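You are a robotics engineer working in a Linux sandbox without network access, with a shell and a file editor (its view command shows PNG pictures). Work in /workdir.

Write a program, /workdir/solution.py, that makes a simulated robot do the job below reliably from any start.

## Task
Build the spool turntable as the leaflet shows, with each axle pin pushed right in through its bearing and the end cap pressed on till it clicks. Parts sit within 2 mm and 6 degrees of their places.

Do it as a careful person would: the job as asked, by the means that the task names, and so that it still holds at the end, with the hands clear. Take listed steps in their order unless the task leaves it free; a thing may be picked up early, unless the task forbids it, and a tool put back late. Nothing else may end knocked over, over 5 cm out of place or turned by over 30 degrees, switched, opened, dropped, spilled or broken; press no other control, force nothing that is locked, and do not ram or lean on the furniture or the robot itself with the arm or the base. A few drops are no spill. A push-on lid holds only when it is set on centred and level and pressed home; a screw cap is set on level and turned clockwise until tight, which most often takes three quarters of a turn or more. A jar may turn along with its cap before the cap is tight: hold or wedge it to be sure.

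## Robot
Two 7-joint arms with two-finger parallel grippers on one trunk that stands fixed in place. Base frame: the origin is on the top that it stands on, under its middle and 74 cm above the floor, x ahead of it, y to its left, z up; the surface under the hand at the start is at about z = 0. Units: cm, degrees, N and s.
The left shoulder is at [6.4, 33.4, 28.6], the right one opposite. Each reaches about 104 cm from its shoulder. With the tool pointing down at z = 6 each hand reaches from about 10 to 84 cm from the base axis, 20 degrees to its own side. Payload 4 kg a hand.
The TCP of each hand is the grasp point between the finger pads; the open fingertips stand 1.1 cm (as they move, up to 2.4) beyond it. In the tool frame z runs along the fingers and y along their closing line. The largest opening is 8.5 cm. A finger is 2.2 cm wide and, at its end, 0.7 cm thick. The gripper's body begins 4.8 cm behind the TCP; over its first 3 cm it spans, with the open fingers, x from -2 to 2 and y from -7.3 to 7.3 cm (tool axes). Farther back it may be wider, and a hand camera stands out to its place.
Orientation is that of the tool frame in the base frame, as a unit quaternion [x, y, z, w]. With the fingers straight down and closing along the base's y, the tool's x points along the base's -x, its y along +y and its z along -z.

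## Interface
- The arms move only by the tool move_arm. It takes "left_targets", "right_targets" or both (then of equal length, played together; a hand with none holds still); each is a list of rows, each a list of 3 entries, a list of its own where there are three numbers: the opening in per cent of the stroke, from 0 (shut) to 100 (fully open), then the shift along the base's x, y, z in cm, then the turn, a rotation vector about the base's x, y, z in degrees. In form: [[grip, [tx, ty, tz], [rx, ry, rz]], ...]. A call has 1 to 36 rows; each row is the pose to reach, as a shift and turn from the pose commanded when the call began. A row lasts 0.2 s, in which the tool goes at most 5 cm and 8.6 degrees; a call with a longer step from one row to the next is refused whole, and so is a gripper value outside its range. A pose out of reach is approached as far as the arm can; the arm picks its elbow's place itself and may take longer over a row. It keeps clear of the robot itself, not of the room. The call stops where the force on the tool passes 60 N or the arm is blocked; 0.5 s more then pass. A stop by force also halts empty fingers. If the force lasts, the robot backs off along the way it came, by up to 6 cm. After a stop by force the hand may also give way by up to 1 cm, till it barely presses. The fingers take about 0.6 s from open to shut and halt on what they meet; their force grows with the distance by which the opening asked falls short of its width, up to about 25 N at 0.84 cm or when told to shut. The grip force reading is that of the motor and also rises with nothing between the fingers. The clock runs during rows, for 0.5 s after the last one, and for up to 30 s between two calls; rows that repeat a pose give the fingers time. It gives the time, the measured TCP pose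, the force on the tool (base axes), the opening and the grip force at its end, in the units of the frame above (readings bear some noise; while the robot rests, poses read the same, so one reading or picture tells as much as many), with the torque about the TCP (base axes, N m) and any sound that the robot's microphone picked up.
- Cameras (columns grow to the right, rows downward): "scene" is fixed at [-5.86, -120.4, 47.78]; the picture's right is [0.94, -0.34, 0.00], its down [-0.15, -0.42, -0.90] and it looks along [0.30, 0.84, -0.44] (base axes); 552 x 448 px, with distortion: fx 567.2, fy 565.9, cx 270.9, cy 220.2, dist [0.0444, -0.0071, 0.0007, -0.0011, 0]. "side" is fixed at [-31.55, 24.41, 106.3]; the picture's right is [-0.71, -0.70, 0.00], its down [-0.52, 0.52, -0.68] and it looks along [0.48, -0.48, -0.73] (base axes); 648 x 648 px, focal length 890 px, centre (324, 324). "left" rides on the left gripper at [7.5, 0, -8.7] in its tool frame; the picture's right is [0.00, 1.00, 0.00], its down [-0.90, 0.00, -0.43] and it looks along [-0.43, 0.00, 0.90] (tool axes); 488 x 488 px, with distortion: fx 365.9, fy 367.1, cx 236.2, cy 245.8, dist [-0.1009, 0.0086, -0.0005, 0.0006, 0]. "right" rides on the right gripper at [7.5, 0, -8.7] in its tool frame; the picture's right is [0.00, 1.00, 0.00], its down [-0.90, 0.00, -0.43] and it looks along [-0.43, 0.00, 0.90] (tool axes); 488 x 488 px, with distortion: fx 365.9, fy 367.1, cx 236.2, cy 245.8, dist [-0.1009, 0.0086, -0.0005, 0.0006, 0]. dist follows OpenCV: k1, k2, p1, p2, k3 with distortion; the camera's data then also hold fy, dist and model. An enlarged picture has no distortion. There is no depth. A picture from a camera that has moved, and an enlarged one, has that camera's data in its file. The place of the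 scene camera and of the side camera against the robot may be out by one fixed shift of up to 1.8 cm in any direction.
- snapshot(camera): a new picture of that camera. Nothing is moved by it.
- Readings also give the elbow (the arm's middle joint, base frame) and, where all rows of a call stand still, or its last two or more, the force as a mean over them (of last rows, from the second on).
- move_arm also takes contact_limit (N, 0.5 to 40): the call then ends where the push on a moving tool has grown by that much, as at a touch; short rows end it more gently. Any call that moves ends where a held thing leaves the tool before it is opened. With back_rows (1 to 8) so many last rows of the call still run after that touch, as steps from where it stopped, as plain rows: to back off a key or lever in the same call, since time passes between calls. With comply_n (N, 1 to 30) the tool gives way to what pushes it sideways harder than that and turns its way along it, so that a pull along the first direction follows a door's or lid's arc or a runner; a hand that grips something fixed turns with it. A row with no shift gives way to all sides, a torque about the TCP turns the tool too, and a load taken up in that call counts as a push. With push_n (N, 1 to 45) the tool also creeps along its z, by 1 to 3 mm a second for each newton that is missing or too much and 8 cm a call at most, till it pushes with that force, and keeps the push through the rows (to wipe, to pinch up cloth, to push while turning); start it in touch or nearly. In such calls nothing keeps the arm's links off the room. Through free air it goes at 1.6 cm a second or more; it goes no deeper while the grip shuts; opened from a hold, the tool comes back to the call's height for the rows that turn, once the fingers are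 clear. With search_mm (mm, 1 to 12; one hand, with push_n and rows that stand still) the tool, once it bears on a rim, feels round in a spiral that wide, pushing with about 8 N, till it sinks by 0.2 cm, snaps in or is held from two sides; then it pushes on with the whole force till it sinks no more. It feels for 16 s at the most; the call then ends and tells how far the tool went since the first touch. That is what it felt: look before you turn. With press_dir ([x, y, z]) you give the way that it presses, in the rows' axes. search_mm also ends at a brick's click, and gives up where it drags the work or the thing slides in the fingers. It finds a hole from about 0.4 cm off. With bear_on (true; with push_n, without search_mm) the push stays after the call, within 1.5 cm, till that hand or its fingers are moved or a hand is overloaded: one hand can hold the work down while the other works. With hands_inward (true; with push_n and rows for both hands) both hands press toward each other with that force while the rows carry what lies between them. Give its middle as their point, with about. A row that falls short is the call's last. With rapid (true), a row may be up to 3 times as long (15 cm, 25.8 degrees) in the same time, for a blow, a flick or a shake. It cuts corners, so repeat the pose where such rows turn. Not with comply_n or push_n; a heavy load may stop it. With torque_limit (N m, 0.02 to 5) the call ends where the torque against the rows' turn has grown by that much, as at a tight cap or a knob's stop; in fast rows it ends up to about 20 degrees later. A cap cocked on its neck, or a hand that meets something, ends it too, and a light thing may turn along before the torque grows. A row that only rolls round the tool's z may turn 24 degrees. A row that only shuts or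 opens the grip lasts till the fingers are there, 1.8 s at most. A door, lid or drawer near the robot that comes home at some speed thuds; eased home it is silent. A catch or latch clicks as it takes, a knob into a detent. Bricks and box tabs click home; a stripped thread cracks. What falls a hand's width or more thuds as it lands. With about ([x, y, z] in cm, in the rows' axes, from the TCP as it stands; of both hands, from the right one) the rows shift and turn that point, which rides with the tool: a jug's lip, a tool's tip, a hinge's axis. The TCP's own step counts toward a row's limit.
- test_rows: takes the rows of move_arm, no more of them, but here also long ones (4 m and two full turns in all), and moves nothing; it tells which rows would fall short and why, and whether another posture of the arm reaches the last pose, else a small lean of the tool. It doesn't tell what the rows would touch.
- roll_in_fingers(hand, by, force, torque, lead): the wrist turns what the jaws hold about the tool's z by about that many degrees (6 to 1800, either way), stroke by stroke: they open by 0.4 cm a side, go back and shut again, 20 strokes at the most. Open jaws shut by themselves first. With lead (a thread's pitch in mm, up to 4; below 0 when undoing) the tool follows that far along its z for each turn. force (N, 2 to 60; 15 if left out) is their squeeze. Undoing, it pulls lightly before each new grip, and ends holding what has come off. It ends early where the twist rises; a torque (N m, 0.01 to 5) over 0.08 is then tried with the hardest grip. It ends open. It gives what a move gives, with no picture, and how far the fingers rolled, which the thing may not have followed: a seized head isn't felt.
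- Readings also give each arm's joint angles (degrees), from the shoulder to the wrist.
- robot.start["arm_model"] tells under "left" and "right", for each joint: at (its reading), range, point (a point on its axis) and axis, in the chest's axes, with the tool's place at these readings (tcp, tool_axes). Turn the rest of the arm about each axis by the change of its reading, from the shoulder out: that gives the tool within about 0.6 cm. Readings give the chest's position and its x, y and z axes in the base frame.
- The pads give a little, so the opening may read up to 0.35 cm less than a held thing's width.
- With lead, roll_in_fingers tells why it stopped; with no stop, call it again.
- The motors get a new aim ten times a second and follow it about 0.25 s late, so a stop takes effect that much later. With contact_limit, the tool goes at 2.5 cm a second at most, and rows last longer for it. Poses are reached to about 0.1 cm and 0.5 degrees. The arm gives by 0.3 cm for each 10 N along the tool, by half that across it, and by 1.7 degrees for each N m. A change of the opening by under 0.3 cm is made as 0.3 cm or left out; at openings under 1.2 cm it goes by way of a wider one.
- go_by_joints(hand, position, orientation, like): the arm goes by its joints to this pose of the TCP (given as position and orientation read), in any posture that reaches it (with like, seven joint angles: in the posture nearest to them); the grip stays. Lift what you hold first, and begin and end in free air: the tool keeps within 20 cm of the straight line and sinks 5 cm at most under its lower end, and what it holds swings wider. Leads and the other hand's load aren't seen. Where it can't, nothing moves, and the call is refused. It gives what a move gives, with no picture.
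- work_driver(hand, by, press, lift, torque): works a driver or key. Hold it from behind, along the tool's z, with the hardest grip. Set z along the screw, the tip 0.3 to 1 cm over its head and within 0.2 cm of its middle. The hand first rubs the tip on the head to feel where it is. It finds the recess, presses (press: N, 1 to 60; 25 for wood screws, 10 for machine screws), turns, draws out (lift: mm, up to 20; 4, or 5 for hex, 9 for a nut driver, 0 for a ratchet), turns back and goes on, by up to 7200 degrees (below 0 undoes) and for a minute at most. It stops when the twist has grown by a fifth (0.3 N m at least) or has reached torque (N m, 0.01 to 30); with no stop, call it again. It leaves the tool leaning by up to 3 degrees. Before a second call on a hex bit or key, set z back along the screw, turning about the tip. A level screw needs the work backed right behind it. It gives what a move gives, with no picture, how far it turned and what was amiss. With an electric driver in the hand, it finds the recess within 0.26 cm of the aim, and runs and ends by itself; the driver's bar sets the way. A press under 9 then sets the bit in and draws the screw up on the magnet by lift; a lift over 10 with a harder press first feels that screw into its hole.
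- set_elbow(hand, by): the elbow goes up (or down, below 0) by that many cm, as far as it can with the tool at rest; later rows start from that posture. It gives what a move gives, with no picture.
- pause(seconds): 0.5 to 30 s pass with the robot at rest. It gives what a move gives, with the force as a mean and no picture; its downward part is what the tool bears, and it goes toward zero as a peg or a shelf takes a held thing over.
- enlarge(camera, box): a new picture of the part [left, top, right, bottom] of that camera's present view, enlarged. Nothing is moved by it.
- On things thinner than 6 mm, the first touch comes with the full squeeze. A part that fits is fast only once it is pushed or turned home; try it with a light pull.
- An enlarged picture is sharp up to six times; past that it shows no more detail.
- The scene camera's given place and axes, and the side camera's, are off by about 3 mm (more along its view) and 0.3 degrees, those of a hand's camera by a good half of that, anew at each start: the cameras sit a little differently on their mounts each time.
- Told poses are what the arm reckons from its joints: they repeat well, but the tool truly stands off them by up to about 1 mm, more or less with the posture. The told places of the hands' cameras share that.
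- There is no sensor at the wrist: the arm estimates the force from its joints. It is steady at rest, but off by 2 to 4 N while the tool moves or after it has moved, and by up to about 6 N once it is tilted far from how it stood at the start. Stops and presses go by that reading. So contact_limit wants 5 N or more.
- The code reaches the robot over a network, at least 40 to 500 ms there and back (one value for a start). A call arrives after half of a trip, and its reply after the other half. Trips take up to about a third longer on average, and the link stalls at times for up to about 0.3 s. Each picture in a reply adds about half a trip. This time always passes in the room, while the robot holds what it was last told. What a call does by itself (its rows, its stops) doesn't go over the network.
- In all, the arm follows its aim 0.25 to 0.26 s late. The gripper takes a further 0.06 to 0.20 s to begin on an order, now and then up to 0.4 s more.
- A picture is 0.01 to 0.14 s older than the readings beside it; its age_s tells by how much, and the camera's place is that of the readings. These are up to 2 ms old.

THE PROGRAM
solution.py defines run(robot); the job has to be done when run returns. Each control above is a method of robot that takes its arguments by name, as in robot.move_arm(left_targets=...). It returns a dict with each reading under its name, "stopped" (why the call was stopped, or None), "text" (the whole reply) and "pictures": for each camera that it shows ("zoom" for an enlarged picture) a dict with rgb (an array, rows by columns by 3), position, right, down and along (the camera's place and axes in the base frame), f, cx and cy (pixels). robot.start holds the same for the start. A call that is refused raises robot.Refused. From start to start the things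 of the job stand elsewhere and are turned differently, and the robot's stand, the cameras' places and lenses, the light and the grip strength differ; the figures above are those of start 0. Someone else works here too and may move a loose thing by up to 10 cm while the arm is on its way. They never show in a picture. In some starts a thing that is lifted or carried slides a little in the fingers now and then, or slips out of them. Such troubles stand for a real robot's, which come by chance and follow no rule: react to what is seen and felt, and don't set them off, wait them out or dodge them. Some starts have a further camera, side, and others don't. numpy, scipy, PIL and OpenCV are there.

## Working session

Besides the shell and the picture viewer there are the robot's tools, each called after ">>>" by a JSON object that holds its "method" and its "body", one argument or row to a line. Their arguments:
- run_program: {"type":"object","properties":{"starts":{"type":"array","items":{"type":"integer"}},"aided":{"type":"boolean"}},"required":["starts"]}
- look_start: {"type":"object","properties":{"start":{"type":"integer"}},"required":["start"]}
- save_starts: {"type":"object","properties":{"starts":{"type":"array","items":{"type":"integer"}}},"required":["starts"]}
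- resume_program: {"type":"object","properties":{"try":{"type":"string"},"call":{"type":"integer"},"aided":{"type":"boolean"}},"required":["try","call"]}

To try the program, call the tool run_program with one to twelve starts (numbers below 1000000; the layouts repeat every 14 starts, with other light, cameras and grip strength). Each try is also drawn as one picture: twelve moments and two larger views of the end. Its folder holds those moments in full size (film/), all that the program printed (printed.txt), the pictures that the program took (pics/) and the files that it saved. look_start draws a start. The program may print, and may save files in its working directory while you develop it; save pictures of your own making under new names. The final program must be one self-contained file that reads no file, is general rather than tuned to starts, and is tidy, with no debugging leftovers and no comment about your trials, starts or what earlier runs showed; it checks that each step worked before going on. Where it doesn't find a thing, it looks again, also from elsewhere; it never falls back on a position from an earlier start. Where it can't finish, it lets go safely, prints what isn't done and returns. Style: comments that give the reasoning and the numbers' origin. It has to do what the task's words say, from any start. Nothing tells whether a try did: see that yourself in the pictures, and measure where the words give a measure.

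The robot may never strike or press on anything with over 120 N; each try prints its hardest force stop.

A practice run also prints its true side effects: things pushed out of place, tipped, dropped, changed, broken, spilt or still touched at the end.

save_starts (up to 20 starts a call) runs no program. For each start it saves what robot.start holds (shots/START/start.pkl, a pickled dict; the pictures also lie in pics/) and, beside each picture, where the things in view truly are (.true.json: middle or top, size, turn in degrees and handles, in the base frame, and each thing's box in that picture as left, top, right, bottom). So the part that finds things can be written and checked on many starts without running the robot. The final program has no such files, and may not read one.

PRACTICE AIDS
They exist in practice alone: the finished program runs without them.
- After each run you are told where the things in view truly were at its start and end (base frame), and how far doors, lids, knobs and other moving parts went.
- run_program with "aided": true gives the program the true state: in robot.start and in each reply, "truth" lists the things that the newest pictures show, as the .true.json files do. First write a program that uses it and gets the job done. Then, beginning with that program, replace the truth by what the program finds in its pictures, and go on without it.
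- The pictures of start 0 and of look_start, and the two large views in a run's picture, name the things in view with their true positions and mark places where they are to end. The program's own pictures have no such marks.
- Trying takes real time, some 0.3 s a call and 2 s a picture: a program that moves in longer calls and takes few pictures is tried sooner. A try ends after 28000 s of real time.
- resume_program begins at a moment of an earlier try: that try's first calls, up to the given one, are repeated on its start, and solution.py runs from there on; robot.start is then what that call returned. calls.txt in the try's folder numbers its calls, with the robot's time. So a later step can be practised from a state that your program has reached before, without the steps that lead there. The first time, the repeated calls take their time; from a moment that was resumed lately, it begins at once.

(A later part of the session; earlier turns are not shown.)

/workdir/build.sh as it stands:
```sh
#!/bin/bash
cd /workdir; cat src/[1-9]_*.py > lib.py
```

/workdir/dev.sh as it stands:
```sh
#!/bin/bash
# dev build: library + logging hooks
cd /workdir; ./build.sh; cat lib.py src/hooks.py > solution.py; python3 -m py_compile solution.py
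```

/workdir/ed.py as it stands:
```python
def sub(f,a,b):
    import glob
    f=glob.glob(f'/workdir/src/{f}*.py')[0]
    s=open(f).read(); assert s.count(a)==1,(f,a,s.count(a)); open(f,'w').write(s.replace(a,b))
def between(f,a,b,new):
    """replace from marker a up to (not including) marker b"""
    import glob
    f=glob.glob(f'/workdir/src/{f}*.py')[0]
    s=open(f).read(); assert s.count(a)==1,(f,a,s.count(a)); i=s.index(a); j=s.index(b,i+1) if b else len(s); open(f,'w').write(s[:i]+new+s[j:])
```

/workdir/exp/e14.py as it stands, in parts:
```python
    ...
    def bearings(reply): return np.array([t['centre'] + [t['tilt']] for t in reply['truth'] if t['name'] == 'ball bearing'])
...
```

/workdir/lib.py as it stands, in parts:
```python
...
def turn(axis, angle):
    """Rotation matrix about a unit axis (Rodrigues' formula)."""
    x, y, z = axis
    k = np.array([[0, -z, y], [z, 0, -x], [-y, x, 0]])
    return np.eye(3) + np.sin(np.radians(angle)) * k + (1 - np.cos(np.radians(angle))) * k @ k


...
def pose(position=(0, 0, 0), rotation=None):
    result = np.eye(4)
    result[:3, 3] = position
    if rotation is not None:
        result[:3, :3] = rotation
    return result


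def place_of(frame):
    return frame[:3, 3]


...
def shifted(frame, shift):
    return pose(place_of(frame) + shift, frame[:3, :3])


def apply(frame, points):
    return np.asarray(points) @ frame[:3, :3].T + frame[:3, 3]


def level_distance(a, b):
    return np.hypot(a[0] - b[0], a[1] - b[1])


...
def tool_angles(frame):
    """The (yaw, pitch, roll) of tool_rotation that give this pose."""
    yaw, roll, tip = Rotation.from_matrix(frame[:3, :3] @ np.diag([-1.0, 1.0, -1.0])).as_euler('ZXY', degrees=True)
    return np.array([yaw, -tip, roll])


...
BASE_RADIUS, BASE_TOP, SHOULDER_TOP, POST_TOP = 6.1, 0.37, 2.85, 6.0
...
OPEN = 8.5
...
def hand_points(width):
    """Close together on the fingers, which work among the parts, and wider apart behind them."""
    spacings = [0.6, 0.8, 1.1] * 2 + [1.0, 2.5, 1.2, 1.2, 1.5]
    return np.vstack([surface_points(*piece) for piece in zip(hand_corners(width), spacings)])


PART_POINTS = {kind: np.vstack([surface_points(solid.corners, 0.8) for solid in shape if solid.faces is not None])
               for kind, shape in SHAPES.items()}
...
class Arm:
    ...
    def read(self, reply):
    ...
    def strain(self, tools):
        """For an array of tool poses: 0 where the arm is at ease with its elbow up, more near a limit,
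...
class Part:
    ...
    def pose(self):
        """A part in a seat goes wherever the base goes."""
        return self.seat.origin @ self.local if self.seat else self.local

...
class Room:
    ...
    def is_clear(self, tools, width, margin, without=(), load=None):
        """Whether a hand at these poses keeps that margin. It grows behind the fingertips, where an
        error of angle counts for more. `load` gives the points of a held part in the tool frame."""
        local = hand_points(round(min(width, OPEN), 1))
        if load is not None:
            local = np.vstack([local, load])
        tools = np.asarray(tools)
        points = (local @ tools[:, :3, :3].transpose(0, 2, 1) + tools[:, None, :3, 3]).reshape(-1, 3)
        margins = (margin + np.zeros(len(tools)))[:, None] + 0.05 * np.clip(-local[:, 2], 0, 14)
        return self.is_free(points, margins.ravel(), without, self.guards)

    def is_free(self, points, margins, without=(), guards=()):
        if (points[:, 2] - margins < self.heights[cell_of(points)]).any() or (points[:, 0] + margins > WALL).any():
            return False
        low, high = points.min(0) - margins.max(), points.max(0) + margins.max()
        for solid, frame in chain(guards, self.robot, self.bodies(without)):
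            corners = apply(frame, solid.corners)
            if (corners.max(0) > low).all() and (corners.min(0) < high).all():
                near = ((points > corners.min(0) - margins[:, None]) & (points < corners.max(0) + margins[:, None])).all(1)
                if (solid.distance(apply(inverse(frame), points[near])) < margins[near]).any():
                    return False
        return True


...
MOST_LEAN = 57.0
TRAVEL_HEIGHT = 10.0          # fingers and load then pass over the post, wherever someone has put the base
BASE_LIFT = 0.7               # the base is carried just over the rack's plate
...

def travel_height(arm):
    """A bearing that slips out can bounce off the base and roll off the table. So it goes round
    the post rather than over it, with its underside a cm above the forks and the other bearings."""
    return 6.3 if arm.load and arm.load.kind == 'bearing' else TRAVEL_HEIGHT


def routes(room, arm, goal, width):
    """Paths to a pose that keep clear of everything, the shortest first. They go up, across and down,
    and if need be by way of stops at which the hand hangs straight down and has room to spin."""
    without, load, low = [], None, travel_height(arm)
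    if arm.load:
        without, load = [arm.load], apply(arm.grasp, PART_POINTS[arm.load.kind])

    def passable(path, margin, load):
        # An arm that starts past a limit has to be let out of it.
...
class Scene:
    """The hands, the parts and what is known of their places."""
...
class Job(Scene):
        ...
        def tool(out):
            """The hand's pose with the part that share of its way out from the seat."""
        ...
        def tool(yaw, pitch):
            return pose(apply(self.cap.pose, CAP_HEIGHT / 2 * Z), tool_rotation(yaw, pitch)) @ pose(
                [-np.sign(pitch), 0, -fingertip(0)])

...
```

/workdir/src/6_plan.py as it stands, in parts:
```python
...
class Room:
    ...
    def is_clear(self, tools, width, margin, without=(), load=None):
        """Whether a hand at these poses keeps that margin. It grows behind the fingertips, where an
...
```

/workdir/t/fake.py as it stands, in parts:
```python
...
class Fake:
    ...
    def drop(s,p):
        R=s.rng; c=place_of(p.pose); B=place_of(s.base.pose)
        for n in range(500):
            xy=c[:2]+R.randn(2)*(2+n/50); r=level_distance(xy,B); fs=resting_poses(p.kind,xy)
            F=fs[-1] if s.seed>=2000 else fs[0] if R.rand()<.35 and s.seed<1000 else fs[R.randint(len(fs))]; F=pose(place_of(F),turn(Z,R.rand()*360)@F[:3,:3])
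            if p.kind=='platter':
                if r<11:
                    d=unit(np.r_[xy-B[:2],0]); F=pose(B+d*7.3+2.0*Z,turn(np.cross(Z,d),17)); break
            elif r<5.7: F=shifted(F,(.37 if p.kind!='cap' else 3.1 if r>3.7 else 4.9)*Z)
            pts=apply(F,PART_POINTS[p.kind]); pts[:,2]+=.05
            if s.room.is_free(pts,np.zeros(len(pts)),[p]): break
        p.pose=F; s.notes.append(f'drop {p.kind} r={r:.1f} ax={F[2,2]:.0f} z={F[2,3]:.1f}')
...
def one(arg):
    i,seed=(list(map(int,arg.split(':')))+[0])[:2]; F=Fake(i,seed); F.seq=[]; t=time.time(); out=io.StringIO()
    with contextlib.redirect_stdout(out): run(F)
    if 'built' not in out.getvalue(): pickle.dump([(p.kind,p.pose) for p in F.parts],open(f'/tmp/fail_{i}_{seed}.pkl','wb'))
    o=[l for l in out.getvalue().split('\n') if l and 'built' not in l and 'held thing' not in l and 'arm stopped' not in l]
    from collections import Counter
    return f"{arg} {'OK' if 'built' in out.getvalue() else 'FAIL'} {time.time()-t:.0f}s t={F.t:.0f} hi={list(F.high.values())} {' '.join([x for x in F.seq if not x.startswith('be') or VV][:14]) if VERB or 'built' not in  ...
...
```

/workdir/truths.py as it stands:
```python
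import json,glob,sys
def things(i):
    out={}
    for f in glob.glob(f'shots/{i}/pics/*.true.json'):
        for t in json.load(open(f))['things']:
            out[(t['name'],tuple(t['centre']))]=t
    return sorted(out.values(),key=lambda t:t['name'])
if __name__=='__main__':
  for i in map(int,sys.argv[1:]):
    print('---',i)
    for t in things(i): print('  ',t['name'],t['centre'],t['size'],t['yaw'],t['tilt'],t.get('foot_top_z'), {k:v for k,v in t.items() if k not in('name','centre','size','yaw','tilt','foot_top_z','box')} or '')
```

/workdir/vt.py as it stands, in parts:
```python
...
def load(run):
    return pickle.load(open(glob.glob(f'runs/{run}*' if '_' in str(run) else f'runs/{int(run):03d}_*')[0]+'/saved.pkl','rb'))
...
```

```bash
cd /workdir; export OMP_NUM_THREADS=1 OPENBLAS_NUM_THREADS=1; cat > /tmp/d1.py <<'EOF'
import sys, pickle
sys.path.insert(0,'/workdir'); sys.path.insert(0,'/workdir/t')
from vt import *
for k,p in pickle.load(open('/tmp/fail_4_104.pkl','rb')): print(k, place_of(p).round(1), p[:3,2].round(2))
EOF
python3 /tmp/d1.py; tail -12 t/fake.py | head -4 | cut -c200-700
```

```text
base [ 19.6 -27.1   0. ] [-0.  0.  1.]
bearing [ 17.3 -31.5   1.6] [ 0.47  0.88 -0.  ]
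bearing [ 24.6 -26.9   1.6] [1.   0.03 0.  ]
bearing [ 17.  -22.9   1.6] [-0.53  0.85 -0.  ]
bearing [ 19.6 -27.1   3.2] [-0.  0.  1.]
pin [ 16.9 -32.2   1.6] [0.47 0.88 0.  ]
pin [ 25.3 -26.9   1.6] [-1.   -0.03 -0.  ]
pin [ 16.6 -22.2   1.6] [ 0.53 -0.85  0.  ]
platter [ 16.  -33.5  -2.9] [-0.14 -0.25  0.96]
cap [  9.4 -42.3   0.8] [0. 0. 1.]
```

```bash
cd /workdir; python3 - <<'EOF'
import sys; sys.path.insert(0, '/workdir')
from ed import *
between(6, "def travel_height(arm):", "def routes(", '''def travel_height(arm):
    """The TCP's height at which the load passes a cm over the post. A bearing that slips out can bounce
    off the base and roll off the table, so it goes round the post, a cm over the other bearings."""
    if not arm.load:
        return TRAVEL_HEIGHT
    hang = arm.tool[2, 3] - apply(arm.load.pose, PART_POINTS[arm.load.kind])[:, 2].min()
    return hang + 3.7 if arm.load.kind == 'bearing' else max(hang + POST_TOP + 1, TRAVEL_HEIGHT)


''')
sub(6, "TRAVEL_HEIGHT = 10.0          # fingers and load then pass over the post, wherever someone has put the base",
       "TRAVEL_HEIGHT = 10.0          # the fingers then pass over the post, wherever someone has put the base")
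EOF
export OMP_NUM_THREADS=1 OPENBLAS_NUM_THREADS=1; ./py t/fake.py 4:104 12 1:106 3:107 5:108 6:109 10:110 11:111 12:112 13:113 0:114 2:1002 2>&1 | cut -c1-330 | tail -20
```

```text
4:104 FAIL 170s t=433 hi=[7, 7, 7, 9] piL0.0(0,0>0,30)>-0,-0) piL0.1(0,0>-0,0!)>0,0) baL0.0*[0, -70](-0,0>-0,-0) piL0.1(0,0>-0,30)>-0,-0) plR1.1(23,0 plL2.1*(21,-4 plL0.0(0,0 ['drop platter r=0.4 ax=1 z=2.0', 'drop platter r=16.3 ax=1 z=0.0', 'drop platter r=0.6 ax=1 z=2.0'] ['1xGiving up, as no hand can take the platter off the
12 OK 34s t=399 hi=[7, 20, 7, 9] 10  
1:106 OK 20s t=431 hi=[7, 7, 11, 9] 12 ['drop pin r=7.6 ax=0 z=0.7', 'drop pin r=27.4 ax=0 z=0.7'] 
3:107 OK 45s t=650 hi=[7, 7, 11, 10] 18 ['drop pin r=11.0 ax=0 z=0.7', 'drop pin r=8.2 ax=0 z=0.7', 'drop platter r=4.5 ax=1 z=2.0'] 
5:108 OK 66s t=581 hi=[7, 7, 7, 10] 16 ['drop pin r=39.9 ax=0 z=0.7', 'drop pin r=49.4 ax=0 z=0.7', 'drop cap r=1.9 ax=0 z=6.0'] 
6:109 OK 31s t=523 hi=[7, 7, 7, 9, 10] 14 ['drop pin r=8.7 ax=0 z=0.7', 'drop bearing r=2.3 ax=1 z=0.7'] 
10:110 OK 93s t=705 hi=[7, 7, 7, 10, 6, 9] 19 ['drop bearing r=3.1 ax=0 z=1.5', 'drop platter r=1.6 ax=1 z=2.0', 'drop cap r=3.3 ax=0 z=6.0'] 
11:111 FAIL 285s t=408 hi=[7, 7, 7, 9] piL0.0(0,0>-0,30)>-0,-0) piL0.4(7,0>7,-0)>0,0) baL0.0*[0, -70](-0,0>0,-0) piL0.0(0,0>-0,30)>-0,-0) plR0.8(15,-0 plL2.0*(21,0>20,-0) ['drop platter r=3.6 ax=1 z=2.0'] ['1xGiving up, as no view of platter. Still to do: fit the platter, fit th']
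12:112 OK 82s t=558 hi=[7, 20, 7, 9, 6, 6, 9] 15 ['drop bearing r=3.1 ax=0 z=1.5', 'drop platter r=2.3 ax=1 z=2.0', 'drop platter r=26.9 ax=1 z=0.0'] 
13:113 OK 65s t=618 hi=[7, 7, 7, 10, 20, 9] 18 ['drop pin r=8.9 ax=0 z=0.7', 'drop pin r=8.5 ax=0 z=0.7', 'drop bearing r=3.0 ax=0 z=1.5'] 
0:114 OK 34s t=585 hi=[7, 7, 7, 10] 15 ['drop pin r=45.5 ax=0 z=0.7', 'drop platter r=10.8 ax=1 z=2.0', 'drop platter r=43.4 ax=1 z=0.0'] 
2:1002 FAIL 38s t=376 hi=[7, 7, 7, 9] piL0.0(0,0>-0,30)>-0,-0) piL0.1(-0,0>0,-0!)>0,-0) piL0.2(0,0>-0,-8!)>-0,0) plR0.5(7,0>8,-0) caL0.5(15,0 ['drop cap r=4.7 ax=0 z=4.2', 'shoved'] ['1xGiving up, as no hand can fit the end cap. Still to do: fit the end ca']
```

```bash
cd /workdir; grep -n "def travel_height" -A8 src/6_plan.py; cat > /tmp/d2.py <<'EOF'
import sys
sys.path.insert(0,'/workdir'); sys.path.insert(0,'/workdir/t')
import fake
from fake import *
_route = Scene.route
def route(self, arm, goal, *then):
    if arm.load and arm.load.kind == 'platter':
        t0 = time.time(); n = len(list(islice(routes(self.room, arm, goal, arm.width), 1)))
        print('route', arm.name, place_of(arm.tool).round(1), tool_angles(arm.tool).round(), '->', place_of(goal).round(1), tool_angles(goal).round(), 'paths', n, 'low', round(travel_height(arm), 1), 'load', place_of(arm.load.pose).round(1), file=sys.stderr)
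        if not n:
            load = apply(arm.grasp, PART_POINTS['platter'])
            for dz in (0, 2, 4, 6, 8, 12):
                T = shifted(arm.tool, dz * Z)
                print('  dz', dz, arm.strain(T), self.room.is_clear([T], arm.width, .05, [arm.load]), self.room.is_clear([T], arm.width, .34, [arm.load], load), self.room.is_clear([T], arm.width, .9, [arm.load], load), file=sys.stderr)
            raise SystemExit
    return _route(self, arm, goal, *then)
Scene.route = route
print(one('11:111'))
EOF
export OMP_NUM_THREADS=1 OPENBLAS_NUM_THREADS=1; ./build.sh; timeout 400 python3 /tmp/d2.py 2>&1 | cut -c1-250 | tail -20
```

```text
313:def travel_height(arm):
314-    """The TCP's height at which the load passes a cm over the post. A bearing that slips out can bounce
315-    off the base and roll off the table, so it goes round the post, a cm over the other bearings."""
316-    if not arm.load:
317-        return TRAVEL_HEIGHT
318-    hang = arm.tool[2, 3] - apply(arm.load.pose, PART_POINTS[arm.load.kind])[:, 2].min()
319-    return hang + 3.7 if arm.load.kind == 'bearing' else max(hang + POST_TOP + 1, TRAVEL_HEIGHT)
320-
321-
route right [ 14.7 -53.6   4.9] [105.  15.   0.] -> [ 22.  -29.6  10.5] [-172.   15.    0.] paths 1 low 10.0 load [ 14.6 -53.2   2. ]
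route left [ 14.1 -28.7   6.9] [173.  20.  -0.] -> [19.6 -4.1 11.9] [173.  37.  -0.] paths 0 low 11.9 load [ 14.4 -28.8   4. ]
  dz 0 0.0 True False False
  dz 2 0.0 True False False
  dz 4 0.0 True False False
  dz 6 0.0 True False False
  dz 8 0.0 True False False
  dz 12 0.0 True False False
```

```bash
cd /workdir; python3 - <<'EOF'
import sys; sys.path.insert(0, '/workdir')
from ed import *
between(6, "        local = hand_points(round(min(width, OPEN), 1))", "    def is_free(", '''        def sweeps_free(local, guards):
            points = (local @ tools[:, :3, :3].transpose(0, 2, 1) + tools[:, None, :3, 3]).reshape(-1, 3)
            margins = (margin + np.zeros(len(tools)))[:, None] + 0.05 * np.clip(-local[:, 2], 0, 14)
            return self.is_free(points, margins.ravel(), without, guards)

        tools = np.asarray(tools)
        return sweeps_free(hand_points(round(min(width, OPEN), 1)), self.guards) and (load is None or sweeps_free(load, ()))

''')
s=open('t/fake.py').read()
s=s.replace("F=pose(B+d*7.3+2.0*Z,turn(np.cross(Z,d),17)); break","F=pose(B+d*7.3+2.0*Z,turn(np.cross(Z,d),17))\n                    if level_distance(place_of(F),[6.4,-33.4])>12.3: break\n                    continue")
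open('t/fake.py','w').write(s)
EOF
export OMP_NUM_THREADS=1 OPENBLAS_NUM_THREADS=1; ./py t/fake.py 4:104 11:111 2:115 7:116 2>&1 | cut -c1-330 | tail; ./dev.sh
```

```text
4:104 OK 26s t=464 hi=[7, 7, 7, 9] 12 ['drop platter r=2.9 ax=1 z=2.0'] 
11:111 OK 25s t=457 hi=[7, 7, 7, 9] 12 ['drop platter r=3.4 ax=1 z=2.0'] 
2:115 OK 19s t=461 hi=[7, 7, 7, 9] 13 ['drop pin r=7.6 ax=0 z=0.7', 'drop pin r=8.5 ax=0 z=0.7'] 
7:116 OK 66s t=609 hi=[7, 7, 11, 9, 7, 9] 17 ['drop pin r=9.0 ax=0 z=0.7', 'drop bearing r=1.8 ax=0 z=1.5', 'drop cap r=1.9 ax=0 z=6.0'] ['1xthe cap met something above its place.']
```

>>> {"method": "run_program", "body": {
  "starts": [16,21,28,30,31,33,34,35,36,37,40,41],
  "aided": true
}}

```text
start 16: the program ran to its end; ended at 668 s after 457 calls; force stops 0; side effects: none; picture: runs/029_start16/film.png
truly, at the start (base frame, cm): turntable base middle [25.7, -22.5, 3.0], turned 112.0 degrees; ball bearing middle [28.9, -4.8, 1.5], turned 0.0 degrees; axle pin middle [11.8, -15.6, 0.7], turned -155.0 degrees; ball bearing middle [28.9, -8.8, 1.5], turned 0.0 degrees; axle pin middle [1.0, -17.5, 0.7], turned -141.0 degrees; ball bearing middle [28.9, -12.8, 1.5], turned 0.0 degrees; axle pin middle [17.4, -0.4, 0.7], turned 165.0 degrees; ball bearing middle [29.0, -1.4, 1.6], turned -90.0 degrees; platter middle [15.2, -52.8, 1.1], turned -169.0 degrees; end cap middle [12.8, -26.8, 0.8], turned -71.0 degrees; leaflet middle [49.4, -30.3, 13.3], turned -85.0 degrees; clogged hot end middle [20.9, 19.9, 1.5], turned -90.0 degrees
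truly, at the end (base frame, cm): turntable base middle [25.8, -22.7, 3.0], turned 111.0 degrees; ball bearing middle [21.9, -19.6, 1.6], turned 51.0 degrees; axle pin middle [24.9, -28.5, 1.6], turned 157.0 degrees; ball bearing middle [25.0, -27.6, 1.6], turned 171.0 degrees; axle pin middle [31.2, -20.6, 1.6], turned -85.0 degrees; ball bearing middle [30.4, -20.9, 1.6], turned -69.0 degrees; axle pin middle [21.2, -19.0, 1.6], turned -112.0 degrees; ball bearing middle [25.8, -22.7, 3.2], turned -20.0 degrees; platter middle [25.8, -22.7, 3.8], turned -148.0 degrees; end cap middle [25.8, -22.7, 5.8], turned -133.0 degrees; leaflet middle [48.9, 37.0, 13.3], turned -90.0 degrees
Trying again: the bearing is not where it was.
The turntable is built.
calls 457 t 668.4 pics 118 cpu 47

start 21: the program ran to its end; ended at 569 s after 439 calls; force stops 0; side effects: none; picture: runs/029_start21/film.png
truly, at the start (base frame, cm): turntable base middle [27.8, -32.8, 3.0], turned 109.0 degrees; ball bearing middle [28.9, -4.8, 1.5], turned 0.0 degrees; axle pin middle [8.2, -13.7, 0.7], turned 146.0 degrees; ball bearing middle [28.9, -8.8, 1.5], turned 0.0 degrees; axle pin middle [1.2, -14.9, 0.7], turned 180.0 degrees; ball bearing middle [28.9, -12.8, 1.5], turned 0.0 degrees; axle pin middle [11.2, -7.8, 0.7], turned 161.0 degrees; ball bearing middle [29.0, -1.4, 1.6], turned -90.0 degrees; platter middle [17.7, -52.0, 1.1], turned -180.0 degrees; end cap middle [11.3, -24.0, 0.8], turned -166.0 degrees; leaflet middle [50.6, -17.3, 13.3], turned -91.0 degrees; clogged hot end middle [20.9, 19.9, 1.5], turned -90.0 degrees
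truly, at the end (base frame, cm): turntable base middle [27.5, -32.8, 3.0], turned 108.0 degrees; ball bearing middle [23.8, -29.5, 1.6], turned 48.0 degrees; axle pin middle [23.1, -28.9, 1.6], turned 34.0 degrees; ball bearing middle [32.2, -31.3, 1.6], turned 109.0 degrees; axle pin middle [26.3, -38.6, 1.6], turned 145.0 degrees; ball bearing middle [26.5, -37.7, 1.6], turned -9.0 degrees; axle pin middle [33.0, -31.0, 1.6], turned 123.0 degrees; ball bearing middle [27.5, -32.8, 3.2], turned 55.0 degrees; platter middle [27.5, -32.9, 3.8], turned -116.0 degrees; end cap middle [27.5, -32.8, 5.8], turned 2.0 degrees; leaflet middle [48.9, 37.0, 13.3], turned -90.0 degrees
The turntable is built.
calls 439 t 569.3 pics 112 cpu 44

start 28: the program ran to its end; ended at 746 s after 563 calls; force stops 0; side effects: none; picture: runs/029_start28/film.png
truly, at the start (base frame, cm): turntable base middle [24.8, -51.1, 3.0], turned -139.0 degrees; ball bearing middle [28.9, -24.8, 1.5], turned 0.0 degrees; axle pin middle [18.9, -33.8, 0.7], turned -141.0 degrees; ball bearing middle [28.9, -28.8, 1.5], turned 0.0 degrees; axle pin middle [19.1, -29.1, 0.7], turned -175.0 degrees; ball bearing middle [28.9, -32.8, 1.5], turned 0.0 degrees; axle pin middle [18.8, -18.4, 0.7], turned -166.0 degrees; ball bearing middle [29.0, -21.4, 1.6], turned -90.0 degrees; platter middle [37.1, -73.6, 1.1], turned 112.0 degrees; end cap middle [10.5, -63.4, 0.8], turned -25.0 degrees; leaflet middle [48.1, -38.3, 13.3], turned -88.0 degrees; clogged hot end middle [20.9, -0.1, 1.5], turned -90.0 degrees; clamp nut middle [25.3, 15.6, 7.0], turned -90.0 degrees; leaflet middle [48.9, 17.0, 13.3], turned -90.0 degrees; fan shroud middle [22.8, 17.0, 5.0], turned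 -90.0 degrees
truly, at the end (base frame, cm): turntable base middle [24.7, -54.6, 3.0], turned 126.0 degrees; ball bearing middle [25.2, -59.6, 1.6], turned 6.0 degrees; axle pin middle [25.3, -60.4, 1.6], turned 166.0 degrees; ball bearing middle [28.8, -51.7, 1.6], turned 126.0 degrees; axle pin middle [29.5, -51.2, 1.6], turned -58.0 degrees; ball bearing middle [20.1, -52.5, 1.6], turned 65.0 degrees; axle pin middle [19.4, -52.2, 1.6], turned -110.0 degrees; ball bearing middle [24.7, -54.6, 3.2], turned -113.0 degrees; platter middle [24.7, -54.6, 3.8], turned -115.0 degrees; end cap middle [24.7, -54.6, 5.8], turned 107.0 degrees
Trying again: the pin is not where it was.
The turntable is built.
calls 563 t 745.9 pics 144 cpu 72

start 30: the program ran to its end; ended at 645 s after 459 calls; force stops 0; side effects: none; picture: runs/029_start30/film.png
truly, at the start (base frame, cm): turntable base middle [25.7, -22.5, 3.0], turned 112.0 degrees; ball bearing middle [28.9, -4.8, 1.5], turned 0.0 degrees; axle pin middle [11.8, -15.6, 0.7], turned -155.0 degrees; ball bearing middle [28.9, -8.8, 1.5], turned 0.0 degrees; axle pin middle [1.0, -17.5, 0.7], turned -141.0 degrees; ball bearing middle [28.9, -12.8, 1.5], turned 0.0 degrees; axle pin middle [17.4, -0.4, 0.7], turned 165.0 degrees; ball bearing middle [29.0, -1.4, 1.6], turned -90.0 degrees; platter middle [15.2, -52.8, 1.1], turned -169.0 degrees; end cap middle [12.8, -26.8, 0.8], turned -71.0 degrees; leaflet middle [49.4, -30.3, 13.3], turned -85.0 degrees; leaflet middle [48.9, 37.0, 13.3], turned -90.0 degrees
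truly, at the end (base frame, cm): turntable base middle [25.8, -22.6, 3.0], turned 112.0 degrees; ball bearing middle [25.0, -27.6, 1.6], turned -8.0 degrees; axle pin middle [31.2, -20.4, 1.6], turned -83.0 degrees; ball bearing middle [21.9, -19.5, 1.6], turned -127.0 degrees; axle pin middle [21.2, -19.0, 1.6], turned -123.0 degrees; ball bearing middle [30.4, -20.7, 1.6], turned -68.0 degrees; axle pin middle [24.9, -28.4, 1.6], turned 35.0 degrees; ball bearing middle [25.8, -22.6, 3.2], turned -25.0 degrees; platter middle [25.8, -22.6, 3.8], turned -10.0 degrees; end cap middle [25.8, -22.6, 5.8], turned -18.0 degrees; clamp nut middle [25.3, 35.6, 7.0], turned -90.0 degrees; leaflet middle [48.9, 37.0, 13.3], turned -90.0 degrees; fan shroud middle [22.8, 37.0, 5.0], turned -90.0 degrees; new hot end middle [20.9, 37.0, 4.4], turned -90.0 degrees
Trying again: the platter is not where it was.
The turntable is built.
calls 459 t 644.4 pics 120 cpu 47

start 31: the program ran to its end; ended at 830 s after 680 calls; force stops 0; side effects: none; picture: runs/029_start31/film.png
truly, at the start (base frame, cm): turntable base middle [22.1, -37.1, 3.0], turned -15.0 degrees; ball bearing middle [28.9, -9.8, 1.5], turned 0.0 degrees; axle pin middle [22.6, -26.7, 0.7], turned -170.0 degrees; ball bearing middle [28.9, -13.8, 1.5], turned 0.0 degrees; axle pin middle [16.1, -21.9, 0.7], turned -173.0 degrees; ball bearing middle [28.9, -17.8, 1.5], turned 0.0 degrees; axle pin middle [7.8, -14.3, 0.7], turned -137.0 degrees; ball bearing middle [29.0, -6.4, 1.6], turned -90.0 degrees; platter middle [27.2, -57.4, 1.1], turned -48.0 degrees; leaflet middle [51.0, -32.1, 13.3], turned -88.0 degrees
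truly, at the end (base frame, cm): turntable base middle [29.9, -37.1, 3.0], turned -131.0 degrees; ball bearing middle [34.6, -35.4, 1.6], turned -73.0 degrees; axle pin middle [35.4, -35.2, 1.6], turned -86.0 degrees; ball bearing middle [26.1, -33.8, 1.6], turned -131.0 degrees; axle pin middle [25.5, -33.3, 1.6], turned 34.0 degrees; ball bearing middle [29.0, -42.0, 1.6], turned 169.0 degrees; axle pin middle [28.8, -42.8, 1.6], turned 155.0 degrees; ball bearing middle [29.9, -37.1, 3.2], turned -87.0 degrees; platter middle [29.9, -37.0, 3.8], turned 31.0 degrees; end cap middle [29.9, -37.1, 5.8], turned -104.0 degrees; leaflet middle [48.9, 32.0, 13.3], turned -90.0 degrees
Trying again: the right arm stopped: stopped in row 4 (right hand): the held thing left the tool; the commanded pose is now the measured one.
Trying again: the right arm stopped: stopped in row 14 (right hand): the held thing left the tool; the commanded pose is now the measured one.
Trying again: the cap in the fingers is unclear.
Trying again: the cap is not where it was.
The turntable is built.
calls 680 t 830.1 pics 191 cpu 91

start 33: the program ran to its end; ended at 715 s after 529 calls; force stops 0; side effects: none; picture: runs/029_start33/film.png
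truly, at the start (base frame, cm): turntable base middle [11.3, -57.2, 3.0], turned 140.0 degrees; ball bearing middle [28.9, -34.8, 1.5], turned 0.0 degrees; axle pin middle [20.6, -45.2, 0.7], turned 155.0 degrees; ball bearing middle [28.9, -38.8, 1.5], turned 0.0 degrees; axle pin middle [25.1, -51.8, 0.7], turned 179.0 degrees; ball bearing middle [28.9, -42.8, 1.5], turned 0.0 degrees; axle pin middle [15.4, -37.4, 0.7], turned -157.0 degrees; ball bearing middle [29.0, -31.4, 1.6], turned -90.0 degrees; platter middle [29.2, -64.9, 1.1], turned 82.0 degrees; end cap middle [13.4, -74.0, 0.8], turned -156.0 degrees; leaflet middle [48.9, 7.0, 13.3], turned -90.0 degrees; leaflet middle [50.5, -60.2, 13.3], turned -87.0 degrees; clogged hot end middle [20.9, -10.1, 1.5], turned -90.0 degrees; fan shroud middle [22.8, 7.0, 5.0], turned -90.0 degrees; new hot end middle [20.9, 7.0, 4.4], turned -90.0 degrees
truly, at the end (base frame, cm): turntable base middle [11.3, -60.3, 3.0], turned -70.0 degrees; ball bearing middle [12.2, -55.4, 1.6], turned 170.0 degrees; axle pin middle [15.7, -64.1, 1.6], turned -146.0 degrees; ball bearing middle [15.1, -63.6, 1.6], turned -130.0 degrees; axle pin middle [12.3, -54.6, 1.6], turned -58.0 degrees; ball bearing middle [6.6, -62.0, 1.6], turned 109.0 degrees; axle pin middle [5.8, -62.3, 1.6], turned -69.0 degrees; ball bearing middle [11.3, -60.3, 3.2], turned -153.0 degrees; platter middle [11.3, -60.3, 3.8], turned -5.0 degrees; end cap middle [11.3, -60.3, 5.8], turned 171.0 degrees
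The turntable is built.
calls 529 t 714.5 pics 138 cpu 64

start 34: the program ran to its end; ended at 764 s after 523 calls; force stops 0; side effects: none; picture: runs/029_start34/film.png
truly, at the start (base frame, cm): turntable base middle [22.7, -26.1, 3.0], turned 170.0 degrees; ball bearing middle [23.9, 0.2, 1.5], turned 0.0 degrees; axle pin middle [11.5, -22.9, 0.7], turned -154.0 degrees; ball bearing middle [23.9, -3.8, 1.5], turned 0.0 degrees; axle pin middle [14.9, -2.2, 0.7], turned -157.0 degrees; ball bearing middle [23.9, -7.8, 1.5], turned 0.0 degrees; axle pin middle [6.1, 6.1, 0.7], turned -158.0 degrees; ball bearing middle [24.0, 3.6, 1.6], turned -90.0 degrees; platter middle [23.3, -46.2, 1.1], turned 106.0 degrees; end cap middle [-0.9, -23.7, 0.8], turned 13.0 degrees; leaflet middle [44.7, -24.3, 13.3], turned -86.0 degrees
truly, at the end (base frame, cm): turntable base middle [22.3, -26.2, 3.0], turned -120.0 degrees; ball bearing middle [26.6, -23.7, 1.6], turned -61.0 degrees; axle pin middle [27.4, -23.3, 1.6], turned 136.0 degrees; ball bearing middle [22.2, -31.2, 1.6], turned -1.0 degrees; axle pin middle [17.2, -23.2, 1.6], turned -106.0 degrees; ball bearing middle [17.9, -23.6, 1.6], turned 59.0 degrees; axle pin middle [22.2, -32.0, 1.6], turned 38.0 degrees; ball bearing middle [22.3, -26.2, 3.2], turned -67.0 degrees; platter middle [22.3, -26.2, 3.8], turned 147.0 degrees; end cap middle [22.3, -26.2, 5.8], turned 139.0 degrees; leaflet middle [43.9, 42.0, 13.3], turned -90.0 degrees
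The turntable is built.
calls 523 t 763.8 pics 135 cpu 63

start 35: the program ran to its end; ended at 624 s after 442 calls; force stops 0; side effects: none; picture: runs/029_start35/film.png
truly, at the start (base frame, cm): turntable base middle [27.8, -32.8, 3.0], turned 109.0 degrees; ball bearing middle [28.9, -4.8, 1.5], turned 0.0 degrees; axle pin middle [8.2, -13.7, 0.7], turned 146.0 degrees; ball bearing middle [28.9, -8.8, 1.5], turned 0.0 degrees; axle pin middle [1.2, -14.9, 0.7], turned 180.0 degrees; ball bearing middle [28.9, -12.8, 1.5], turned 0.0 degrees; axle pin middle [11.2, -7.8, 0.7], turned 161.0 degrees; ball bearing middle [29.0, -1.4, 1.6], turned -90.0 degrees; platter middle [17.7, -52.0, 1.1], turned -180.0 degrees; end cap middle [11.3, -24.0, 0.8], turned -166.0 degrees; leaflet middle [50.6, -17.3, 13.3], turned -91.0 degrees; clogged hot end middle [20.9, 19.9, 1.5], turned -90.0 degrees
truly, at the end (base frame, cm): turntable base middle [27.7, -32.8, 3.0], turned 109.0 degrees; ball bearing middle [24.0, -29.5, 1.6], turned -131.0 degrees; axle pin middle [33.2, -30.9, 1.6], turned -86.0 degrees; ball bearing middle [32.4, -31.2, 1.6], turned 111.0 degrees; axle pin middle [26.6, -38.5, 1.6], turned 167.0 degrees; ball bearing middle [26.7, -37.7, 1.6], turned 169.0 degrees; axle pin middle [23.3, -28.9, 1.6], turned -116.0 degrees; ball bearing middle [27.7, -32.8, 3.2], turned 93.0 degrees; platter middle [27.7, -32.8, 3.8], turned -112.0 degrees; end cap middle [27.7, -32.8, 5.8], turned 7.0 degrees; leaflet middle [48.9, 37.0, 13.3], turned -90.0 degrees
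The turntable is built.
calls 442 t 623.8 pics 112 cpu 45

start 36: the program ran to its end; ended at 649 s after 531 calls; force stops 0; side effects: none; picture: runs/029_start36/film.png
truly, at the start (base frame, cm): turntable base middle [25.0, -21.3, 3.0], turned 7.0 degrees; ball bearing middle [28.9, 0.2, 1.5], turned 0.0 degrees; axle pin middle [20.7, -10.4, 0.7], turned -164.0 degrees; ball bearing middle [28.9, -3.8, 1.5], turned 0.0 degrees; axle pin middle [6.0, -11.1, 0.7], turned 165.0 degrees; ball bearing middle [28.9, -7.8, 1.5], turned 0.0 degrees; axle pin middle [17.1, -3.8, 0.7], turned 166.0 degrees; ball bearing middle [29.0, 3.6, 1.6], turned -90.0 degrees; platter middle [26.8, -42.8, 1.1], turned 174.0 degrees; end cap middle [16.3, -45.7, 0.8], turned 170.0 degrees; leaflet middle [49.4, -17.5, 13.3], turned -96.0 degrees
truly, at the end (base frame, cm): turntable base middle [25.1, -21.2, 3.0], turned 7.0 degrees; ball bearing middle [25.8, -26.1, 1.6], turned 8.0 degrees; axle pin middle [29.8, -17.6, 1.6], turned -58.0 degrees; ball bearing middle [20.5, -19.2, 1.6], turned -113.0 degrees; axle pin middle [19.7, -18.9, 1.6], turned 53.0 degrees; ball bearing middle [29.1, -18.1, 1.6], turned -52.0 degrees; axle pin middle [25.9, -27.0, 1.6], turned 179.0 degrees; ball bearing middle [25.1, -21.1, 3.2], turned -80.0 degrees; platter middle [25.1, -21.1, 3.8], turned -125.0 degrees; end cap middle [25.1, -21.2, 5.8], turned 168.0 degrees; leaflet middle [48.9, 42.0, 13.3], turned -90.0 degrees
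Trying again: the pin is not where it was.
Trying again: the bearing stuck 3.1 cm short of its place.
Trying again: the cap has swivelled in the fingers.
Trying again: the cap stuck 0.7 cm short of its place.
The turntable is built.
calls 531 t 648.9 pics 134 cpu 54

start 37: the program ran to its end; ended at 801 s after 585 calls; force stops 0; side effects: none; picture: runs/029_start37/film.png
truly, at the start (base frame, cm): turntable base middle [28.4, -39.8, 3.0], turned 145.0 degrees; ball bearing middle [28.9, -14.8, 1.5], turned 0.0 degrees; axle pin middle [15.8, -32.4, 0.7], turned 156.0 degrees; ball bearing middle [28.9, -18.8, 1.5], turned 0.0 degrees; axle pin middle [19.0, -24.9, 0.7], turned -170.0 degrees; ball bearing middle [28.9, -22.8, 1.5], turned 0.0 degrees; axle pin middle [13.0, -12.7, 0.7], turned -165.0 degrees; ball bearing middle [29.0, -11.4, 1.6], turned -90.0 degrees; platter middle [6.1, -62.6, 1.1], turned 17.0 degrees; end cap middle [15.1, -45.2, 0.8], turned 122.0 degrees; clogged hot end middle [20.9, 9.9, 1.5], turned -90.0 degrees; leaflet middle [50.1, -35.3, 13.3], turned -93.0 degrees; leaflet middle [48.9, 27.0, 13.3], turned -90.0 degrees
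truly, at the end (base frame, cm): turntable base middle [30.8, -37.6, 3.0], turned -95.0 degrees; ball bearing middle [33.7, -33.5, 1.6], turned -35.0 degrees; axle pin middle [33.3, -42.9, 1.6], turned -156.0 degrees; ball bearing middle [32.9, -42.1, 1.6], turned 25.0 degrees; axle pin middle [34.2, -32.8, 1.6], turned 160.0 degrees; ball bearing middle [25.8, -37.1, 1.6], turned -95.0 degrees; axle pin middle [25.0, -37.0, 1.6], turned 69.0 degrees; ball bearing middle [30.8, -37.6, 3.2], turned -114.0 degrees; platter middle [30.8, -37.6, 3.8], turned 101.0 degrees; end cap middle [30.8, -37.6, 5.8], turned 178.0 degrees; leaflet middle [48.9, 27.0, 13.3], turned -90.0 degrees
Trying again: the pin is not where it was.
Trying again: the right arm stopped: stopped in row 7 (right hand): the held thing left the tool; the commanded pose is now the measured one.
The turntable is built.
calls 585 t 801.3 pics 158 cpu 72

start 40: the program ran to its end; ended at 857 s after 623 calls; force stops 0; side effects: none; picture: runs/029_start40/film.png
truly, at the start (base frame, cm): turntable base middle [19.1, -32.9, 3.0], turned 102.0 degrees; ball bearing middle [28.9, -9.8, 1.5], turned 0.0 degrees; axle pin middle [17.3, -18.8, 0.7], turned -179.0 degrees; ball bearing middle [28.9, -13.8, 1.5], turned 0.0 degrees; axle pin middle [23.6, -20.1, 0.7], turned -176.0 degrees; ball bearing middle [28.9, -17.8, 1.5], turned 0.0 degrees; axle pin middle [5.8, -18.3, 0.7], turned 157.0 degrees; ball bearing middle [29.0, -6.4, 1.6], turned -90.0 degrees; platter middle [24.8, -53.7, 1.1], turned 19.0 degrees; end cap middle [-1.6, -37.5, 0.8], turned 87.0 degrees; leaflet middle [44.1, -21.4, 13.3], turned -86.0 degrees; clogged hot end middle [20.9, 14.9, 1.5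], turned -90.0 degrees
truly, at the end (base frame, cm): turntable base middle [20.2, -30.8, 3.0], turned -166.0 degrees; ball bearing middle [16.6, -34.3, 1.6], turned -46.0 degrees; axle pin middle [16.0, -34.9, 1.6], turned -41.0 degrees; ball bearing middle [24.9, -32.2, 1.6], turned 74.0 degrees; axle pin middle [18.7, -25.2, 1.6], turned -151.0 degrees; ball bearing middle [18.9, -26.0, 1.6], turned -166.0 degrees; axle pin middle [25.8, -32.4, 1.6], turned -110.0 degrees; ball bearing middle [20.2, -30.8, 3.2], turned 147.0 degrees; platter middle [20.2, -30.8, 3.8], turned 162.0 degrees; end cap middle [20.2, -30.8, 5.8], turned -77.0 degrees; clamp nut middle [25.3, 30.6, 7.0], turned -90.0 degrees; leaflet middle [48.9, 32.0, 13.3], turned -90.0 degrees; fan shroud middle [22.8, 32.0, 5.0], turned -90.0 degrees; new hot end middle [20.9, 32.0, 4.4], turned -90.0 degrees
Trying again: the right arm stopped: stopped in row 4 (right hand): the held thing left the tool; the commanded pose is now the measured one.
Trying again: the platter is not where it was.
The turntable is built.
calls 623 t 857.4 pics 168 cpu 109

start 41: the program ran to its end; ended at 668 s after 511 calls; force stops 0; side effects: none; picture: runs/029_start41/film.png
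truly, at the start (base frame, cm): turntable base middle [22.3, -39.5, 3.0], turned -72.0 degrees; ball bearing middle [28.9, -14.8, 1.5], turned 0.0 degrees; axle pin middle [11.0, -26.4, 0.7], turned 168.0 degrees; ball bearing middle [28.9, -18.8, 1.5], turned 0.0 degrees; axle pin middle [18.8, -27.0, 0.7], turned 179.0 degrees; ball bearing middle [28.9, -22.8, 1.5], turned 0.0 degrees; axle pin middle [19.5, -20.0, 0.7], turned 177.0 degrees; ball bearing middle [29.0, -11.4, 1.6], turned -90.0 degrees; platter middle [17.9, -58.9, 1.1], turned 108.0 degrees; end cap middle [6.5, -44.6, 0.8], turned 145.0 degrees; clogged hot end middle [20.9, 9.9, 1.5], turned -90.0 degrees; leaflet middle [50.8, -33.9, 13.3], turned -88.0 degrees; leaflet middle [48.9, 27.0, 13.3], turned -90.0 degrees
truly, at the end (base frame, cm): turntable base middle [29.9, -40.0, 3.0], turned 47.0 degrees; ball bearing middle [31.0, -35.2, 1.6], turned -13.0 degrees; axle pin middle [34.2, -44.0, 1.6], turned -149.0 degrees; ball bearing middle [25.1, -41.5, 1.6], turned -72.0 degrees; axle pin middle [24.3, -41.8, 1.6], turned -58.0 degrees; ball bearing middle [33.5, -43.4, 1.6], turned -133.0 degrees; axle pin middle [31.2, -34.3, 1.6], turned -178.0 degrees; ball bearing middle [29.9, -40.0, 3.2], turned -124.0 degrees; platter middle [29.9, -40.0, 3.8], turned 140.0 degrees; end cap middle [29.9, -40.0, 5.8], turned -117.0 degrees; leaflet middle [48.9, 27.0, 13.3], turned -90.0 degrees
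Trying again: the platter is not where it was.
The turntable is built.
calls 511 t 668.3 pics 135 cpu 63
```

```bash
cd /workdir; show(){ f=runs/029_start$1/log.txt; n=$(grep -n '!! ' $f | sed -n "$2p" | cut -d: -f1); sed -n "$((n-$3)),$((n+$4))p" $f | sed -E 's/^ *([0-9]+) +([0-9]+)\.[0-9] +/\1 \2 /; s/  +/ /g; s/ [0-9.]+s$//; s/\[ /[/g; s/ \]/]/g; s/-0\. /0 /g; s/([^0-9])0\.([0-9])/\1.\2/g; s/ q \[[^]]*\]//' | cut -c1-135; echo; }; declare -f show > /tmp/show.sh; echo == 16; show 16 1 4 0; echo == 36; show 36 2 9 0; show 36 3 7 0;  echo == 31; show 31 1 8 0; show 31 2 5 0
```

```text
== 16
104 160 -> misfit bearing 1 in its fork [.05 .02 2.15]
104 160 PICK bearing left -> bearing 2 in its fork cost .0 at [29.24 -8.76 1.5] [92. 0 0.]
106 167 mv l 20 [29.18 -8.72 7.91] [92 0 0] F [-.2 0. 1.3] w 3.35 
108 169 see#26 locate l bearing s=.33 L=14 d=[-.11 -.23 .05] a=17.1 z=1.55 err [.23 -.19 .05] T [28.9, -8.8, 1.5] y0 t90
108 169 !! pick the bearing is not where it was

== 36
385 468 see#100 measure_load l bearing s=.89 L=14 d=[.01 -.03 .01] a=.2 z=7.87 err [.06 .06 .07] T [25.0, -21.3, 7.8] y40 t1
386 470 mv l 1 [25.14 -21.18 9.32] [-113 0 0] F [1. 1.2 -.1] w 2.15 
387 471 mv l 3 feel [25.03 -21.11 8.12] [-113 0 0] F [.5 .7 .4] w 2.15 
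389 472 see#101 measure_load l bearing s=.89 L=14 d=[-.01 -.02 .05] a=.0 z=6.77 err [.03 .05 .07] T [25.0, -21.2, 6.7] y40 t1
390 472 see#102 locate l base s=.90 L=50 d=[-.03 -.02 .05] a=.2 z=.02 err [-.05 0. .02] T [25.1, -21.2, 3.0] y7 t0
391 474 mv l 1 [25.03 -21.13 8.16] [-113 0 0] F [.5 .7 .3] w 2.15 
392 475 mv l 1 [25.09 -21.24 8.12] [-113 -1 0] F [.3 .4 .1] w 2.15 
393 476 mv l 12 feel [25.12 -21.27 7.74] [-113 -1 0] F [.5 1.4 .4] w 2.15 stopped in row 4 (left hand): the force on the tool changed b
394 477 mv l 1 [24.97 -21.15 8.2] [-113 0 0] F [.1 1.1 -.8] w 2.15 
394 477 !! place the bearing stuck 3.1 cm short of its place

467 578 see#119 measure_load l cap s=.66 L=9 d=[-.08 -.03 -.14] a=.1 z=2.57 err [-.02 -.04 -.13] T [16.2, -45.6, 2.7] y169 t0
467 578 PLACE the end cap
467 578 PUT_DOWN 
467 578 PLACE a spare place
469 584 mv l 24 [36.96 -2.99 10.06] [68 -21 0] F [2.1 1.9 -.1] w 2.21 
470 586 mv l 5 [36.22 2.4 9.96] [67 -22 0] F [2.1 2.4 .3] w 2.21 
472 587 see#120 measure_load l cap s=.97 L=6 d=[.01 .02 .1] a=.1 z=7.81 err [.06 .02 .01] T [36.0, 2.0, 7.8] y162 t0
472 587 !! place the cap has swivelled in the fingers

== 31
445 566 mv r 1 [27.14 -57.99 5.78] [89 8 0] F [.1 -.4 -.6] w 6.45 
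446 568 mv r 7 feel [27.13 -57.47 2.77] [89 8 0] F [-.2 -.7 1.9] w 6.4 
448 569 see#122 locate r platter s=.84 L=56 d=[.01 .02 .03] a=.4 z=.03 err [-.06 .08 .03] T [27.2, -57.4, 1.1] y-48 t0
449 570 mv r 2 [27.15 -57.45 2.79] [89 8 0] F [.6 -.5 1.5] w 5.21 
450 572 mv r 3 [27.15 -57.51 4.8] [89 8 0] F [.7 .7 -3.2] w 5.21 
452 573 see#123 measure_load r platter s=.94 L=54 d=[-.01 .02 -.04] a=.2 z=2.00 err [-.07 .03 -0.] T [27.2, -57.4, 3.1] y-48 t0
452 573 PLACE the platter
454 574 mv r 18 [27.1 -57.49 10.08] [89 8 0] F [-.1 -.7 .7] w 3.0 stopped in row 4 (right hand): the held thing left the tool; the comm
454 574 !! place the right arm stopped: stopped in row 4 (right hand): the held thing left the tool; the commanded pose is now the meas

546 674 mv r 2 [7.08 -42.11 2.81] [118 37 0] F [.8 -.3 2.1] w 2.19 
547 675 mv r 3 [7.09 -42.11 4.87] [118 37 0] F [.2 -.2 -1.] w 2.19 
549 676 see#155 measure_load r cap s=1.00 L=5 d=[-.03 -.01 -.02] a=.2 z=2.84 err [-.07 .11 .04] T [6.8, -41.5, 2.8] y-143 t0
549 676 PLACE the end cap
551 679 mv r 20 [21.49 -44.24 10.19] [-179 37 0] F [1.5 .2 .5] w .0 stopped in row 14 (right hand): the held thing left the tool; the c
551 679 !! place the right arm stopped: stopped in row 14 (right hand): the held thing left the tool; the commanded pose is now the mea
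```

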